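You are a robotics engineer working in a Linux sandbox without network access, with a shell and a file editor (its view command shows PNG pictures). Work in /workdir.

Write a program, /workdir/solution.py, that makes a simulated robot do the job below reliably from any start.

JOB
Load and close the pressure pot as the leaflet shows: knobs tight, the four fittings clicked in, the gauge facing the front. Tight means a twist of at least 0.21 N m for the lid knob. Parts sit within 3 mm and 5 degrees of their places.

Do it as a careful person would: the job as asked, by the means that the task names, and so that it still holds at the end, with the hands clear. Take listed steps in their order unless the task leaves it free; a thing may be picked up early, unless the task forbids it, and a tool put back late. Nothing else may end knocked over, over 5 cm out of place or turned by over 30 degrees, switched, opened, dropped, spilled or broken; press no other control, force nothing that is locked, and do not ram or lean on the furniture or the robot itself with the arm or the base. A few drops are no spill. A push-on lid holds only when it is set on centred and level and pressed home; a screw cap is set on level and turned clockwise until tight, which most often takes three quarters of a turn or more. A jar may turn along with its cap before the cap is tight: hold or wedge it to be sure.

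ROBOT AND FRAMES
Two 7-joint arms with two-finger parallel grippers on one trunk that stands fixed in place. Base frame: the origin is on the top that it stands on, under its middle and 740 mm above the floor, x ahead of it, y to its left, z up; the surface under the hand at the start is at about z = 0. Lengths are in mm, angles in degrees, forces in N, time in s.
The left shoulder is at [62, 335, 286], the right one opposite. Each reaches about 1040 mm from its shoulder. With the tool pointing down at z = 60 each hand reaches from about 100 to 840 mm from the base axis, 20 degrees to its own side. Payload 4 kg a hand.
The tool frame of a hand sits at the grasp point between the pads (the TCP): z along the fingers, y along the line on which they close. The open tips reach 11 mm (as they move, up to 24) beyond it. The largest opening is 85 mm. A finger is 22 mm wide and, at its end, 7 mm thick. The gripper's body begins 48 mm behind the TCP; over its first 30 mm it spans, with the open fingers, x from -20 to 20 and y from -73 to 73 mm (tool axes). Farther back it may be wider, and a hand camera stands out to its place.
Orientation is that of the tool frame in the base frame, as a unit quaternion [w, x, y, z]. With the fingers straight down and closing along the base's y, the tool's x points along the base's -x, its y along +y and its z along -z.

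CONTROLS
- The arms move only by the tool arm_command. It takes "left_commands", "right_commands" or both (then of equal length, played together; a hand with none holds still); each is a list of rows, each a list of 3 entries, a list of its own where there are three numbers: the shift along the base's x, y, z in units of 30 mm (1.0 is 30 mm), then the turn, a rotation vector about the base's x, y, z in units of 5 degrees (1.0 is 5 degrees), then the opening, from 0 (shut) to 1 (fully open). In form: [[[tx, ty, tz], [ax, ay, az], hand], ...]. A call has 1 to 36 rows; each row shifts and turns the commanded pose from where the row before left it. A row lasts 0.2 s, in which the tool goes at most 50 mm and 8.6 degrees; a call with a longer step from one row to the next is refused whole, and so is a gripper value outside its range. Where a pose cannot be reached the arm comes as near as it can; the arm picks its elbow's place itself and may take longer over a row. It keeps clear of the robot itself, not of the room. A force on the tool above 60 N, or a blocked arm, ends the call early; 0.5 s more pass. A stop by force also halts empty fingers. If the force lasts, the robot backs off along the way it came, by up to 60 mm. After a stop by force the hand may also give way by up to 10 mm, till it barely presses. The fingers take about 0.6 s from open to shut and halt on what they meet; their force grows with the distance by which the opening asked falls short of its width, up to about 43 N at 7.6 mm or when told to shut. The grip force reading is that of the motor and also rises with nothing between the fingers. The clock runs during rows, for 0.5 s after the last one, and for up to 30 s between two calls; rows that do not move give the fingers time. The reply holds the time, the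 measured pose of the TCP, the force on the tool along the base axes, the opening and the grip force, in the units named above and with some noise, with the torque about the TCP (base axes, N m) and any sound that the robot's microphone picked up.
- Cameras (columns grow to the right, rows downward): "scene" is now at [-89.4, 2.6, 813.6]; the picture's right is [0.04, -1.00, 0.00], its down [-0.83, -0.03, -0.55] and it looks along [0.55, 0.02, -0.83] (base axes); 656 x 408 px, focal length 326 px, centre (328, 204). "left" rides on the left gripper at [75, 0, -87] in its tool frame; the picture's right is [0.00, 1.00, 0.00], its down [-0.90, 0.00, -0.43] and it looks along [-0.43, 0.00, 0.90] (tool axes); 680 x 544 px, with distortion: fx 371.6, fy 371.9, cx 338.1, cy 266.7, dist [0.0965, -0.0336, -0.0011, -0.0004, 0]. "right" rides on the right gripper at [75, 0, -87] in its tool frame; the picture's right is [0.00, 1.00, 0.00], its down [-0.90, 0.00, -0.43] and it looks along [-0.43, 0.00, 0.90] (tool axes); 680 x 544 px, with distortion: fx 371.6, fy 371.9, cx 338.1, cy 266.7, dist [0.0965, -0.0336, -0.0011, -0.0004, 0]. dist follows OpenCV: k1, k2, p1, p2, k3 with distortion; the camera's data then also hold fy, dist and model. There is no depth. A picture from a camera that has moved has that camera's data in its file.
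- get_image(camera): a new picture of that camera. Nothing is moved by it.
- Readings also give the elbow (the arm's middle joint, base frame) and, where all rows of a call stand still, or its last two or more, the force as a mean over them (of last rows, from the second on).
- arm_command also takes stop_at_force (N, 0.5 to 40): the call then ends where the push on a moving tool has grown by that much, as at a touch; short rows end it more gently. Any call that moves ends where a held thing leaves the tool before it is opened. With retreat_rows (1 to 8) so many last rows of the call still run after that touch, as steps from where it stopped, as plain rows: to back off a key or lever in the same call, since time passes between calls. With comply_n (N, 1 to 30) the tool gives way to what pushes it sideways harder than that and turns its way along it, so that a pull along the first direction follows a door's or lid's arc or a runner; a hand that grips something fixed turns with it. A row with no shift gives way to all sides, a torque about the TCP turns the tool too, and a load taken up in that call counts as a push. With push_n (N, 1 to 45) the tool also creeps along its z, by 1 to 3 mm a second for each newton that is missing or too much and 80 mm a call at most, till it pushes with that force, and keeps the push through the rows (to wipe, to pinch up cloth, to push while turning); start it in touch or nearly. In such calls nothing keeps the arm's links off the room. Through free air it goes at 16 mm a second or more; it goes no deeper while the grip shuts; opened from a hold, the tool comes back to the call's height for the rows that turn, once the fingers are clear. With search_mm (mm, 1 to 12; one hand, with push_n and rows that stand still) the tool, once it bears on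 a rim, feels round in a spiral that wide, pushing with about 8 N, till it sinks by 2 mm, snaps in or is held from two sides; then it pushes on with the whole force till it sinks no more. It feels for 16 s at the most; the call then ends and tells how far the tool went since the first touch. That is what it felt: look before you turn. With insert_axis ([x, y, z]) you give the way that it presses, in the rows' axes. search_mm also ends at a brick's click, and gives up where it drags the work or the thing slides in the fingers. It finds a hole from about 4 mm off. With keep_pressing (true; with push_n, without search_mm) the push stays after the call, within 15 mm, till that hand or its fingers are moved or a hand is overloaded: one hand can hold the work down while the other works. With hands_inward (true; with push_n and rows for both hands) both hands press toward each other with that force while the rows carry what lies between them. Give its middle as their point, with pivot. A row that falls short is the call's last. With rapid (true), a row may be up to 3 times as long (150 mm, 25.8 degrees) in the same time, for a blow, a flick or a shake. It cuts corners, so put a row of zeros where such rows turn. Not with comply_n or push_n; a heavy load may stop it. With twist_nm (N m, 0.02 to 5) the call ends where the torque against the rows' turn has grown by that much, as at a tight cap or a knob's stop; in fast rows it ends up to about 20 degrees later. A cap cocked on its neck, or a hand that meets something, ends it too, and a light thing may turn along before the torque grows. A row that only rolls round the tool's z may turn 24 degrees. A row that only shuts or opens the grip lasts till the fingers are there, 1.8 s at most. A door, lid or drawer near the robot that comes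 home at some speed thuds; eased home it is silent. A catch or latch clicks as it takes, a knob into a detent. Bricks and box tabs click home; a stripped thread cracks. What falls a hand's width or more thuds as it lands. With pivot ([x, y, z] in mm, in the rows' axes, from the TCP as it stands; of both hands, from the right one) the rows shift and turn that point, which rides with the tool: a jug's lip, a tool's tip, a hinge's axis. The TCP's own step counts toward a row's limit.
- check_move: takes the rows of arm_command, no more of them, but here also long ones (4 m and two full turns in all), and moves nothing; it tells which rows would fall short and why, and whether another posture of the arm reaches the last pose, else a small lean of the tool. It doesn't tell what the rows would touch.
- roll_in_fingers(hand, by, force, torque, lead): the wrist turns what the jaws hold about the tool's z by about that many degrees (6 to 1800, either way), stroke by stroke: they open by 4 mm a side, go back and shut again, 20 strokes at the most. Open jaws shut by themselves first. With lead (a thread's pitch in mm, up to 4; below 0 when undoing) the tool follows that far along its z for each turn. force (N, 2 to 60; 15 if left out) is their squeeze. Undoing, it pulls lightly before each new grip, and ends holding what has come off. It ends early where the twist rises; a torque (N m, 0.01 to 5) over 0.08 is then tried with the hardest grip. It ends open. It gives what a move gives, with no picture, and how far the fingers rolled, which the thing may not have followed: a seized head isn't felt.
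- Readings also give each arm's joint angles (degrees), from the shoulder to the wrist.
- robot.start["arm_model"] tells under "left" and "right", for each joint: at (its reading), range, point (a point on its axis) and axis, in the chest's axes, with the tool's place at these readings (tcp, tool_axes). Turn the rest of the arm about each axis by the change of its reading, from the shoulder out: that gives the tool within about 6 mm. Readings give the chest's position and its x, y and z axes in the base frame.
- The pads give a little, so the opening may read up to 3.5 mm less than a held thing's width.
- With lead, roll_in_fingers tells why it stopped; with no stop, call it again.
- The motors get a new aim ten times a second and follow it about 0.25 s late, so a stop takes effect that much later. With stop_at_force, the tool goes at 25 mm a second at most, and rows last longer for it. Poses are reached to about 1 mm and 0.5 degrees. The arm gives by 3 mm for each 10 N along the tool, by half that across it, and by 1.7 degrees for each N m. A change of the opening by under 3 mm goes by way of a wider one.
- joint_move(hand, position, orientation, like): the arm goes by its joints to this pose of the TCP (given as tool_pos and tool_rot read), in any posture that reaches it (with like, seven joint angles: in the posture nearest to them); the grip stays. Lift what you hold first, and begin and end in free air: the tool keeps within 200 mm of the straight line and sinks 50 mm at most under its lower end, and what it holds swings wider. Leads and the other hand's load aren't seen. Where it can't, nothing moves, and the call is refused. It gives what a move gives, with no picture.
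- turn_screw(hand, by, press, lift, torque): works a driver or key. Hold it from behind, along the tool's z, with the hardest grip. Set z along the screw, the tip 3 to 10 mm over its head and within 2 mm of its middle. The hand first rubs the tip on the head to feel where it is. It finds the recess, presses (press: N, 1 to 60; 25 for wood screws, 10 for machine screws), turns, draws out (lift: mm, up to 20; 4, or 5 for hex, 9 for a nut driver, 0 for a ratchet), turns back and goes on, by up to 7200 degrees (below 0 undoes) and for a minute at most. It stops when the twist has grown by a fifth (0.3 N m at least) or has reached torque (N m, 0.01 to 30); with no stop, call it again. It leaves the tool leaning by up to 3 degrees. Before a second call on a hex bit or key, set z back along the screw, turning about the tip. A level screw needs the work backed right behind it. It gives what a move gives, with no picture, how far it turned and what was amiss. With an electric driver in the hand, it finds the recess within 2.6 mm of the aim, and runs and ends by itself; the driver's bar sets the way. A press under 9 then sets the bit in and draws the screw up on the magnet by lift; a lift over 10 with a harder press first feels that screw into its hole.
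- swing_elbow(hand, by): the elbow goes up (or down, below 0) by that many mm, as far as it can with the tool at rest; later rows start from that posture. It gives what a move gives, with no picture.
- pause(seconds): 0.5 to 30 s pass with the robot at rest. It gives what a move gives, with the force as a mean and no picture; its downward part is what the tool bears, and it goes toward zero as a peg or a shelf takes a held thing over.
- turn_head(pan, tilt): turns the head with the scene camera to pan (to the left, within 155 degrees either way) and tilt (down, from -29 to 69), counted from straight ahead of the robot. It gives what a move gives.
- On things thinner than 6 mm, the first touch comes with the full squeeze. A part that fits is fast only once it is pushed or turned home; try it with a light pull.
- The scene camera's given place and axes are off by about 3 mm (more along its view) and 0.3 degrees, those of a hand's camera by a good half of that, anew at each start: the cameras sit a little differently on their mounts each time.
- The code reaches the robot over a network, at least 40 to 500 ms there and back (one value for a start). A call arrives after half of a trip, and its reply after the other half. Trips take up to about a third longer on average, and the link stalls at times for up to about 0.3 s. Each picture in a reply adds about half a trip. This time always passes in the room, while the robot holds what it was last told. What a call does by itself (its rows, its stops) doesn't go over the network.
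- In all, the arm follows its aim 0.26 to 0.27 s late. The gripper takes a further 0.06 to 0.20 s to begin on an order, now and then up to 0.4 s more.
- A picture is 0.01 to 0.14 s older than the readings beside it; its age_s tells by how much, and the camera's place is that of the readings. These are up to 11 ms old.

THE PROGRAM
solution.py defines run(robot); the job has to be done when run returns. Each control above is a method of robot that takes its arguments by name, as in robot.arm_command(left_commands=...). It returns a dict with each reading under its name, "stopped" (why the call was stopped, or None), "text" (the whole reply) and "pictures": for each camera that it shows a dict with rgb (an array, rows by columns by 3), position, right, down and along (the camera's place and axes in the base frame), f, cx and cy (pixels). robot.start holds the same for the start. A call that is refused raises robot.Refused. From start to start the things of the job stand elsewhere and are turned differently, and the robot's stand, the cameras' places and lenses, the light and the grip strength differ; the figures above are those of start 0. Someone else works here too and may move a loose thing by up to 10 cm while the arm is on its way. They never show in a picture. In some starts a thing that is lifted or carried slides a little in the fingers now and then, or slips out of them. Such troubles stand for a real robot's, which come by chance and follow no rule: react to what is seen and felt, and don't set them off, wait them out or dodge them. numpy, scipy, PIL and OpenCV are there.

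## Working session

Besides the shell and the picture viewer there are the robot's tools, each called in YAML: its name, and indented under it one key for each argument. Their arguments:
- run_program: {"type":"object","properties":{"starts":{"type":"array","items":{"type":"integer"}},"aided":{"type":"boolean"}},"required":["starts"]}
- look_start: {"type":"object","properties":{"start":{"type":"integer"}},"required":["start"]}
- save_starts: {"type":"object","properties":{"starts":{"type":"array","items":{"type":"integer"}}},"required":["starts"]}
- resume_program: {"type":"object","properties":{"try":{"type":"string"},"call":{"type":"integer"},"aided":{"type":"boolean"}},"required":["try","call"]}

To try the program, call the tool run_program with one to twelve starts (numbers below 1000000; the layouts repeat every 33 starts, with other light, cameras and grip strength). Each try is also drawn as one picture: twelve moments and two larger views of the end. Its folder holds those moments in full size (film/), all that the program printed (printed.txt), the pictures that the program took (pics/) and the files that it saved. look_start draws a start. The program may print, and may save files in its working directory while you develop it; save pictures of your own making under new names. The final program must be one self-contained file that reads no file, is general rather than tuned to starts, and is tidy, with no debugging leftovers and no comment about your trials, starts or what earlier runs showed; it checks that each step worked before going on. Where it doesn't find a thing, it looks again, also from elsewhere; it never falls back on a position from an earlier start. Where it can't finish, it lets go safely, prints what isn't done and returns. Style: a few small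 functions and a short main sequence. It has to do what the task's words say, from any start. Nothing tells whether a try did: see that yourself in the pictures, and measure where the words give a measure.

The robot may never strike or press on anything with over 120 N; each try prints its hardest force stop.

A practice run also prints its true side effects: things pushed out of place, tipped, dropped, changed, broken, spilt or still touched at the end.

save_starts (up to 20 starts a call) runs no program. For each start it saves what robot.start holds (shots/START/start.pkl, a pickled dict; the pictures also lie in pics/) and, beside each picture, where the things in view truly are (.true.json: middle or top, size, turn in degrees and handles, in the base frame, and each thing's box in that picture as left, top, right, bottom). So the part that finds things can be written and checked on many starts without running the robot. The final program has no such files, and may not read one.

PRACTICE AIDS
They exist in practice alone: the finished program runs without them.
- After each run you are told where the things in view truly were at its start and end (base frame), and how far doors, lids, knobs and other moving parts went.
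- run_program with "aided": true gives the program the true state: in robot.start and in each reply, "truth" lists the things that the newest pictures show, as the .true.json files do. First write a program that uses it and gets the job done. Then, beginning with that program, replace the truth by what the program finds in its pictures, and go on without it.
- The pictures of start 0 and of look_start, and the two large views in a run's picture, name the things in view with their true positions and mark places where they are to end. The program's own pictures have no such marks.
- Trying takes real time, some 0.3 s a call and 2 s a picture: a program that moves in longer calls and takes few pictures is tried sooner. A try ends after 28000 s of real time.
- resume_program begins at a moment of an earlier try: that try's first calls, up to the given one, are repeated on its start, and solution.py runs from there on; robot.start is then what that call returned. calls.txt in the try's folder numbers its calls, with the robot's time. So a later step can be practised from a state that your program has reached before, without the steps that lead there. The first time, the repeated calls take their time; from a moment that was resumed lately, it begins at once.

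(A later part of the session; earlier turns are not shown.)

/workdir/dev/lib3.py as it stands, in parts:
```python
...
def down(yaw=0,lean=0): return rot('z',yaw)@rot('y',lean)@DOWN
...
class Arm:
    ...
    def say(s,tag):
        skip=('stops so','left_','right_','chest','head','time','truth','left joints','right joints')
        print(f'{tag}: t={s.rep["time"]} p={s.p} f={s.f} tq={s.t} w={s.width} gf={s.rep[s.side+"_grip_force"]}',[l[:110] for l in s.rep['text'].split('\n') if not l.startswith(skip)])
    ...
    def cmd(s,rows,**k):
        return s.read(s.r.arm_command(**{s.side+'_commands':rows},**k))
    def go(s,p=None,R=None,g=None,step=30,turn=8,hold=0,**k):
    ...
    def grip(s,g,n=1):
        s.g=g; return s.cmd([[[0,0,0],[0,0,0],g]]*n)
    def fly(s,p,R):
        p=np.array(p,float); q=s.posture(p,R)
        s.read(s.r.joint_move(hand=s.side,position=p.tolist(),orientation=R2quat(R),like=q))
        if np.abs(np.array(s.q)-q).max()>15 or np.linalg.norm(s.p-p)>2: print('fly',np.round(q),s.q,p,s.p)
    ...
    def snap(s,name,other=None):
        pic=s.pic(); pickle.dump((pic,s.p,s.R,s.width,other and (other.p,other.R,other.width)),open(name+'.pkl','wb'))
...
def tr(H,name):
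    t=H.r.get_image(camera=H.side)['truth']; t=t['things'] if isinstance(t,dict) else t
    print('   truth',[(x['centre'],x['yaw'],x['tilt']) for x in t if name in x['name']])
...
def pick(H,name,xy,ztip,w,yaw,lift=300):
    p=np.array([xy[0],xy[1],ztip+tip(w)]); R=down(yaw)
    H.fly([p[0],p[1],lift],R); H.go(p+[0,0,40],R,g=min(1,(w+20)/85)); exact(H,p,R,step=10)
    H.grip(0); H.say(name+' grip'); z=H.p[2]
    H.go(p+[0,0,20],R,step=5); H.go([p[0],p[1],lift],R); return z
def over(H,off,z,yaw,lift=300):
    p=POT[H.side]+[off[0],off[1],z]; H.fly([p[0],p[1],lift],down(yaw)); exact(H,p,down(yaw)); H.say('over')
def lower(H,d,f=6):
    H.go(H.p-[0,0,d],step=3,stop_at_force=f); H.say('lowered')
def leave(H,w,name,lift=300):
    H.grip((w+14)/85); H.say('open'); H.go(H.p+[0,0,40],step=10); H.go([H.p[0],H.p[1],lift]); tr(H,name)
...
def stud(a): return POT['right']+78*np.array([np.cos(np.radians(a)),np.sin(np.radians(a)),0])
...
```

```bash
cd /workdir; d=$(ls -d runs/* | tail -1); echo $d; cut -c1-200 $d/printed.txt | head -12; tail -1 $d/calls.txt
```

```text
runs/013_start0
[ 272.5 -123.   299.1] [-54.2, 26.8, -128.6, 122.5, 37.7, 62.9, 127.0] [ 16.  20.   0.  88. -21.  74. -80.]
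same it found no way there; nothing moved [ 16.  20.   0.  88. -21.  74. -80.]
high it found no way there; nothing moved [ 16.  18.   0.  80. -20.  84. -84.]
fly [  44.   -0.    0.  108.    0.   72. -114.] [17.5, 0.5, -26.4, 107.8, 0.2, 71.8, -113.8] [ 272.5 -123.   299.1] [ 272.  -123.4  299. ]
spin ok [17.5, 0.5, -26.4, 107.8, 0.2, 71.8, -113.8] 14.300000000000011
fly [ 44.  -0.   0. 108.  -0.  72.  76.] [16.8, 0.3, -27.1, 107.9, 0.1, 71.6, 75.8] [ 272.5 -123.   299.1] [ 272.5 -122.8  299.4]
spin0 ok [16.8, 0.3, -27.1, 107.9, 0.1, 71.6, 75.8] 10.699999999999989
fly [ 44.  -0.   0. 108.  -0.  72. -24.] [17.7, 0.4, -26.1, 107.7, 0.1, 71.8, -23.7] [ 272.5 -123.   299.1] [ 272.9 -123.1  299.4]
spin1 ok [17.7, 0.4, -26.1, 107.7, 0.1, 71.8, -23.7] 6.100000000000023
nolean ok [28.3, 19.8, -1.8, 84.6, 0.6, 75.6, -100.2] 4.899999999999977
same ok [14.8, 19.7, -1.5, 88.2, -20.3, 74.4, -80.5] 2.2000000000000455
lowered: t=381.2 p=[ 448.2 -107.6  177.1] f=[3.  2.  0.2] tq=[-0.1   0.05 -0.06] w=31.8 gf=42.7 ['stopped in row 8 (right hand): the force on the tool changed by as much as was asked; the commanded po
187 539.7 s get_image
```

```bash
cd /workdir
cp dev/lib3.py solution.py; cat >> solution.py <<'E'
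def spin(A,a,flat,total,curve):
    p=stud(a)+[0,0,174.5]; R=down(flat); A.fly(p+[0,0,100],R); A.go(p,R,g=.55); A.go(p,R); A.grip(0); A.say('regrip')
    while total>0:
        n=min(12,total//20); total-=240
        rep=A.cmd([[[0,0,-1.25/18/30],[0,0,-4],0]]*n,twist_nm=0.25); A.say('stroke')
        A.cmd([[Z,Z,.55]]+[[Z,[0,0,4],.55]]*(n//3*3)+[[Z,Z,.55],[Z,Z,0]])
    tr(A,'lid ')
    out=[]
    for k in range(curve):
        A.cmd([[Z,[0,0,-.75],0]]*4+[[Z,Z,0]]*4); out.append(float(A.t[2]))
        if A.t[2]>.4: break
    print(a,out); A.grip(.55); A.go(A.p+[0,0,100]); tr(A,'lid')
def fit(H,name,c,ztip,w,yaw,off,ztop,yaw2,drop=12,base=0,lift=330):
    z=pick(H,name,c,ztip,w,yaw,lift); over(H,off,z-base+ztop+5,yaw2,lift); H.snap(name+'_over'); lower(H,drop+8,5); tr(H,name)
    lower(H,8,12); lower(H,8,25); tr(H,name)
    H.go(H.p+[0,0,4],step=1,stop_at_force=6); H.say('pull'); leave(H,w,name)
def run(robot):
    L=Arm(robot,'left'); A=Arm(robot,'right')
    spin(A,70,-146+90+60,660,12); spin(A,-70,-158+90+60,420,12); spin(A,180,-11+90-120,0,8); spin(A,70,-60,0,0)
    A.fly([400,-350,380],down(-90))
    fit(L,'tube',(455.5,200.5),149,16,90,(0,0),173,90,128,12,380)
    L.fly([330,400,400],down(90))
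    fit(A,'regulator',(564.6,-288.3),33,26,0,(-23,32.8),157,-55)
    fit(A,'valve',(535.6,43.6),24,20,-150,(-23,-32.8),157,-125)
    fit(A,'gauge',(514.6,-150.3),38,22,129-180,(40,0),157,-90)
E
```

```text
(no output)
```

resume_program:
  try: "013_start0"
  call: 187
  aided: true

```text
start 0: the program ran to its end; ended at 876 s after 152 calls; force stops 1, the hardest at 61 N; side effects: none; picture: runs/014_start0/film.png
truly, at the start (base frame, mm): sealant bottle middle [627.0, 276.0, 57.0], turned 41.0 degrees; neck strainer middle [353.0, 336.0, 50.0], turned 161.0 degrees; lid seal middle [281.0, 193.0, 16.0], turned -90.0 degrees; pot lid middle [294.0, -287.0, 31.0], turned 178.0 degrees; lid knob middle [255.0, 85.0, 12.0], turned 12.0 degrees; lid knob middle [333.0, -107.0, 12.0], turned 6.0 degrees; lid knob middle [297.0, -28.0, 12.0], turned -56.0 degrees; dip tube middle [456.0, 200.0, 90.0], turned -58.0 degrees; pressure gauge middle [515.0, -150.0, 34.0], turned 129.0 degrees; safety valve middle [536.0, 44.0, 24.0], turned 148.0 degrees; air regulator middle [565.0, -288.0, 26.0], turned -20.0 degrees; fittings rack middle [485.0, -270.0, 13.0], turned -90.0 degrees; lid rest middle [331.0, -274.0, 6.0], turned -120.0 degrees; leaflet middle [697.0, -237.0, 133.0], turned -90.0 degrees; strainer rack middle [396.0, 315.0, 43.0], turned -78.0 degrees; tube stand middle [456.0, 200.0, 70.0], turned -58.0 degrees
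truly, at the end (base frame, mm): pot lid middle [407.0, -31.0, 154.0], turned -90.0 degrees; lid knob middle [342.0, -30.0, 154.0], turned -7.0 degrees; lid knob middle [447.0, -103.0, 154.0], turned 54.0 degrees; lid knob middle [447.0, 43.0, 154.0], turned -139.0 degrees; dip tube middle [420.0, -31.0, 123.0], turned -58.0 degrees; pressure gauge middle [480.0, 185.0, 32.0], turned -137.0 degrees; safety valve middle [397.0, -64.0, 169.0], turned 173.0 degrees; air regulator middle [396.0, 2.0, 171.0], turned -76.0 degrees; tube stand middle [455.0, 200.0, 70.0], turned -58.0 degrees; strainer rack middle [397.0, 314.0, 43.0], turned -78.0 degrees; fittings rack middle [485.0, -270.0, 13.0], turned -90.0 degrees; leaflet middle [697.0, -237.0, 133.0], turned -90.0 degrees; lid rest middle [331.0, -274.0, 6.0], turned -120.0 degrees; seal rest middle [281.0, 193.0, 6.0], turned -90.0 degrees
.7 gf=43.1 ['stopped in row 3 (right hand): the force on the tool changed by as much as was asked; the commanded pose now l']
lowered: t=789.6 p=[396.    2.7 201.1] f=[-4.  -6.9 15.9] tq=[-0.24  0.24  0.  ] w=25.7 gf=42.7 []
   truth [([396.0, 2.0, 171.0], -76.0, 0)]
pull: t=791.9 p=[396.1   2.7 201.1] f=[-3.4 -5.2  7.5] tq=[-0.14  0.15  0.04] w=25.7 gf=42.6 []
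open: t=794.1 p=[396.    2.6 201.1] f=[ 0.5 -0.1  0.1] tq=[ 0.04 -0.02  0.  ] w=40.5 gf=0.2 []
   truth [([396.0, 2.0, 171.0], -76.0, 0)]
valve grip: t=811.2 p=[535.6  43.3  48.2] f=[ 0.4 -0.3 -0.7] tq=[-0.01  0.   -0.01] w=19.8 gf=42.5 []
over: t=822.6 p=[396.9 -62.2 209.2] f=[-0.5  0.2  0.3] tq=[-0.05 -0.02  0.  ] w=19.8 gf=42.3 []
lowered: t=825.0 p=[397.2 -63.1 202.8] f=[-0.5 -0.3  0.4] tq=[-0.05  0.01 -0.02] w=19.8 gf=42.8 ['stopped in row 4 (right hand): the force on the tool changed by as much as was asked; the commanded pose now l']
   truth [([398.0, -62.0, 179.0], 173.0, 0)]
lowered: t=827.3 p=[396.5 -63.7 195.8] f=[-1.5 -2.2  1. ] tq=[-0.12  0.09 -0.03] w=19.8 gf=43.2 []
lowered: t=828.9 p=[396.4 -64.2 193.3] f=[-5.8 -6.4 13.2] tq=[-0.14  0.18  0.07] w=19.8 gf=43.4 ['heard: snap']
   truth [([397.0, -64.0, 169.0], 173.0, 0)]
pull: t=831.3 p=[396.4 -64.1 193.3] f=[-4. -6.  4.] tq=[-0.04  0.06  0.01] w=19.8 gf=42.6 []
open: t=833.0 p=[396.3 -64.2 193.3] f=[-0.3  0.  -0.3] tq=[0.01 0.   0.  ] w=34.8 gf=0.1 []
   truth [([397.0, -64.0, 169.0], 173.0, 0)]
gauge grip: t=850.2 p=[ 515.8 -145.7   79.1] f=[-0.8 -0.3  2.2] tq=[-0.03  0.06  0.02] w=22.8 gf=42.6 []
over: t=861.0 p=[460.5 -30.  241.6] f=[ 0.5 -0.3 -0.8] tq=[ 0.01 -0.03 -0.01] w=22.4 gf=43.0 []
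lowered: t=863.7 p=[460.9 -31.1 235.8] f=[-0.6 -0.9 -0.1] tq=[ 0.03 -0.01 -0.02] w=22.4 gf=42.9 ['stopped in row 5 (right hand): the force on the tool changed by as much as was asked; the commanded pose now l']
   truth [([459.0, -36.0, 191.0], 89.0, 5)]
lowered: t=866.2 p=[460.4 -31.1 235.8] f=[-0.3  0.5  1.4] tq=[-0.03  0.04 -0.01] w=22.4 gf=42.5 ['stopped in row 3 (right hand): the force on the tool changed by as much as was asked; the commanded pose now l']
lowered: t=867.8 p=[460.6 -30.4 235.7] f=[-1.6 -1.6 12.7] tq=[-0.18  0.21  0.  ] w=22.4 gf=42.7 []
   truth [([459.0, -35.0, 191.0], 89.0, 5)]
pull: t=870.2 p=[460.7 -30.6 235.8] f=[0.5 0.8 6.7] tq=[ 0.    0.   -0.01] w=22.4 gf=43.3 []
open: t=871.9 p=[460.6 -30.7 235.8] f=[-0.1  0.1 -0.1] tq=[-0.04  0.04  0.  ] w=36.0 gf=0.1 ['heard: thud']
   truth [([480.0, 185.0, 32.0], -137.0, 138)]
```

```bash
cd /workdir; d=$(ls -d runs/* | tail -1); echo $d; sed -e 's/stopped in row/row/; s/the force on the tool changed by as much as was asked.*/F/' $d/printed.txt | cut -c1-230 | head -42; tail -1 $d/calls.txt
```

```text
runs/014_start0
regrip: t=542.3 p=[446.6  43.3 174.8] f=[-0.4 -0.7  0.3] tq=[0.02 0.05 0.  ] w=31.5 gf=42.8 []
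stroke: t=546.9 p=[446.6  43.3 174.1] f=[-0.4 -0.7  0.2] tq=[0.02 0.07 0.05] w=31.5 gf=42.4 []
stroke: t=557.8 p=[446.2  44.1 173.2] f=[-2.5 -3.9 -0.7] tq=[0.04 0.14 0.03] w=31.5 gf=42.0 []
stroke: t=567.5 p=[446.2  43.2 172.3] f=[-1.2 -0.1  0.3] tq=[-0.02 -0.25  0.08] w=31.5 gf=42.7 []
   truth [([419.0, -28.0, 132.0], -91.0, 0), ([342.0, -30.0, 154.0], -10.0, 0), ([447.0, 43.0, 155.0], 34.0, 0), ([331.0, -274.0, 6.0], -120.0, 0)]
70 [-0.15, -0.07, -0.1, -0.17, -0.15, 0.06, 0.04, -0.06, -0.17, 0.02, 0.17, 1.02]
   truth [([407.0, -31.0, 154.0], -90.0, 0), ([342.0, -30.0, 154.0], -7.0, 0), ([447.0, -103.0, 156.0], -80.0, 0), ([447.0, 43.0, 155.0], -139.0, 0), ([331.0, -274.0, 6.0], -120.0, 0)]
regrip: t=625.5 p=[ 446.2 -103.2  175.5] f=[0.6 2.7 0.9] tq=[ 0.07 -0.02 -0.01] w=35.5 gf=42.9 []
stroke: t=630.0 p=[ 446.9 -103.8  174.5] f=[3.  3.9 0.3] tq=[ 0.11 -0.01  0.02] w=35.0 gf=43.5 []
stroke: t=638.9 p=[ 447.1 -103.8  173.6] f=[ 2.4  4.1 -0.2] tq=[0.1  0.03 0.  ] w=34.8 gf=42.7 []
   truth [([342.0, -30.0, 154.0], -7.0, 0), ([447.0, -103.0, 155.0], -145.0, 0), ([447.0, 43.0, 155.0], -139.0, 0), ([331.0, -274.0, 6.0], -120.0, 0)]
-70 [0.0, 0.04, 0.04, 0.0, 0.03, -0.03, 0.04, -0.04, 0.22, 0.74]
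   truth [([407.0, -31.0, 154.0], -90.0, 0), ([342.0, -30.0, 154.0], -7.0, 0), ([447.0, -103.0, 154.0], 54.0, 0), ([447.0, 43.0, 154.0], -139.0, 0), ([331.0, -274.0, 6.0], -120.0, 0)]
regrip: t=687.9 p=[342.2 -30.2 175.7] f=[1.2 1.6 1.5] tq=[-0.01  0.3   0.77] w=32.5 gf=42.6 []
   truth [([420.0, -28.0, 132.0], -91.0, 0), ([342.0, -30.0, 154.0], -7.0, 0), ([447.0, -103.0, 154.0], 54.0, 0), ([447.0, 43.0, 154.0], -139.0, 0), ([331.0, -274.0, 6.0], -120.0, 0)]
180 [0.55]
   truth [([420.0, -28.0, 132.0], -91.0, 0), ([407.0, -31.0, 154.0], -90.0, 0), ([342.0, -30.0, 154.0], -7.0, 0), ([447.0, -103.0, 154.0], 54.0, 0), ([447.0, 43.0, 154.0], -139.0, 0), ([331.0, -274.0, 6.0], -120.0, 0)]
regrip: t=702.1 p=[446.3  43.6 175.5] f=[ 0.2 -0.4  0.2] tq=[0.01 0.05 0.05] w=34.3 gf=42.1 []
   truth [([420.0, -28.0, 132.0], -91.0, 0), ([342.0, -30.0, 154.0], -7.0, 0), ([447.0, -103.0, 154.0], 54.0, 0), ([447.0, 43.0, 154.0], -139.0, 0), ([331.0, -274.0, 6.0], -120.0, 0)]
70 []
   truth [([420.0, -28.0, 132.0], -91.0, 0), ([407.0, -31.0, 154.0], -90.0, 0), ([342.0, -30.0, 154.0], -7.0, 0), ([447.0, -103.0, 154.0], 54.0, 0), ([447.0, 43.0, 154.0], -139.0, 0), ([331.0, -274.0, 6.0], -120.0, 0)]
tube grip: t=719.2 p=[455.7 199.8 173.8] f=[ 0.4  0.3 -0.2] tq=[0.01 0.01 0.01] w=15.9 gf=43.1 []
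over: t=728.6 p=[419.7 -28.9 338.8] f=[-0.2 -0.1 -0.4] tq=[-0.01  0.01 -0.01] w=15.9 gf=42.9 []
lowered: t=740.7 p=[419.5 -30.7 206.9] f=[ 0.4 -3.9  0.7] tq=[-0.07  0.01 -0.03] w=15.9 gf=43.0 ['heard: snap', 'row 10 (left hand): F
   truth [([420.0, -31.0, 123.0], -58.0, 0), ([456.0, 200.0, 70.0], -58.0, 0)]
lowered: t=743.1 p=[419.5 -30.7 206.9] f=[ 0.5 -3.8  0.6] tq=[-0.04  0.    0.03] w=15.9 gf=42.8 ['row 3 (left hand): F
lowered: t=744.6 p=[419.4 -30.7 206.9] f=[-1.9  0.1 13. ] tq=[ 0.07  0.09 -0.03] w=15.9 gf=42.6 []
   truth [([420.0, -31.0, 123.0], -58.0, 0), ([456.0, 200.0, 70.0], -58.0, 0)]
pull: t=747.0 p=[419.4 -30.6 206.9] f=[-0.8 -2.2  7.1] tq=[-0.03  0.05 -0.01] w=15.9 gf=43.0 []
open: t=748.8 p=[419.4 -30.6 206.8] f=[-0.1  0.  -0.4] tq=[ 0.02  0.01 -0.01] w=30.8 gf=0.0 []
   truth [([420.0, -31.0, 123.0], -58.0, 0), ([456.0, 200.0, 70.0], -58.0, 0)]
regulator grip: t=769.2 p=[ 564.6 -288.6   55.9] f=[ 0.8  0.5 -0.6] tq=[ 0.02 -0.03  0.03] w=25.7 gf=43.1 []
over: t=782.5 p=[396.3   2.5 218.1] f=[-1.   0.6 -0.1] tq=[ 0.   -0.02  0.  ] w=25.7 gf=42.8 []
lowered: t=785.6 p=[396.    2.6 201.1] f=[ 1.2 -1.9 -1.6] tq=[-0.09  0.09 -0.04] w=25.7 gf=43.1 ['heard: snap', 'row 7 (right hand): F
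   truth [([396.0, 2.0, 171.0], -76.0, 0)]
lowered: t=788.0 p=[396.    2.7 201.1] f=[-0.5 -2.6  0.2] tq=[-0.13  0.1   0.01] w=25.7 gf=43.1 ['row 3 (right hand): F
lowered: t=789.6 p=[396.    2.7 201.1] f=[-4.  -6.9 15.9] tq=[-0.24  0.24  0.  ] w=25.7 gf=42.7 []
   truth [([396.0, 2.0, 171.0], -76.0, 0)]
pull: t=791.9 p=[396.1   2.7 201.1] f=[-3.4 -5.2  7.5] tq=[-0.14  0.15  0.04] w=25.7 gf=42.6 []
open: t=794.1 p=[396.    2.6 201.1] f=[ 0.5 -0.1  0.1] tq=[ 0.04 -0.02  0.  ] w=40.5 gf=0.2 []
   truth [([396.0, 2.0, 171.0], -76.0, 0)]
valve grip: t=811.2 p=[535.6  43.3  48.2] f=[ 0.4 -0.3 -0.7] tq=[-0.01  0.   -0.01] w=19.8 gf=42.5 []
339 875.3 s get_image
```

```bash
cd /workdir; ls; ls dev runs; wc -l dev/*.py solution.py
```

```text
dev
pics
runs
shots
solution.py
start0
dev:
cam.py
fitcal.py
fitparts.py
fitpot.py
gfit.py
lib0.py
lib1.py
lib2.py
lib3.py
m0.png
m1.png
m2.png
mont.py
side.py
tr.py
tri.py
v.png

runs:
002_start1
004_start0
005_start0
006_start0
007_start0
008_start0
009_start0
010_start0
011_start0
012_start0
013_start0
014_start0
    6 dev/cam.py
    4 dev/fitcal.py
   34 dev/fitparts.py
   18 dev/fitpot.py
   71 dev/gfit.py
   43 dev/lib0.py
   52 dev/lib1.py
   70 dev/lib2.py
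   87 dev/lib3.py
   10 dev/mont.py
   13 dev/side.py
    9 dev/tr.py
   14 dev/tri.py
  112 solution.py
  543 total
```

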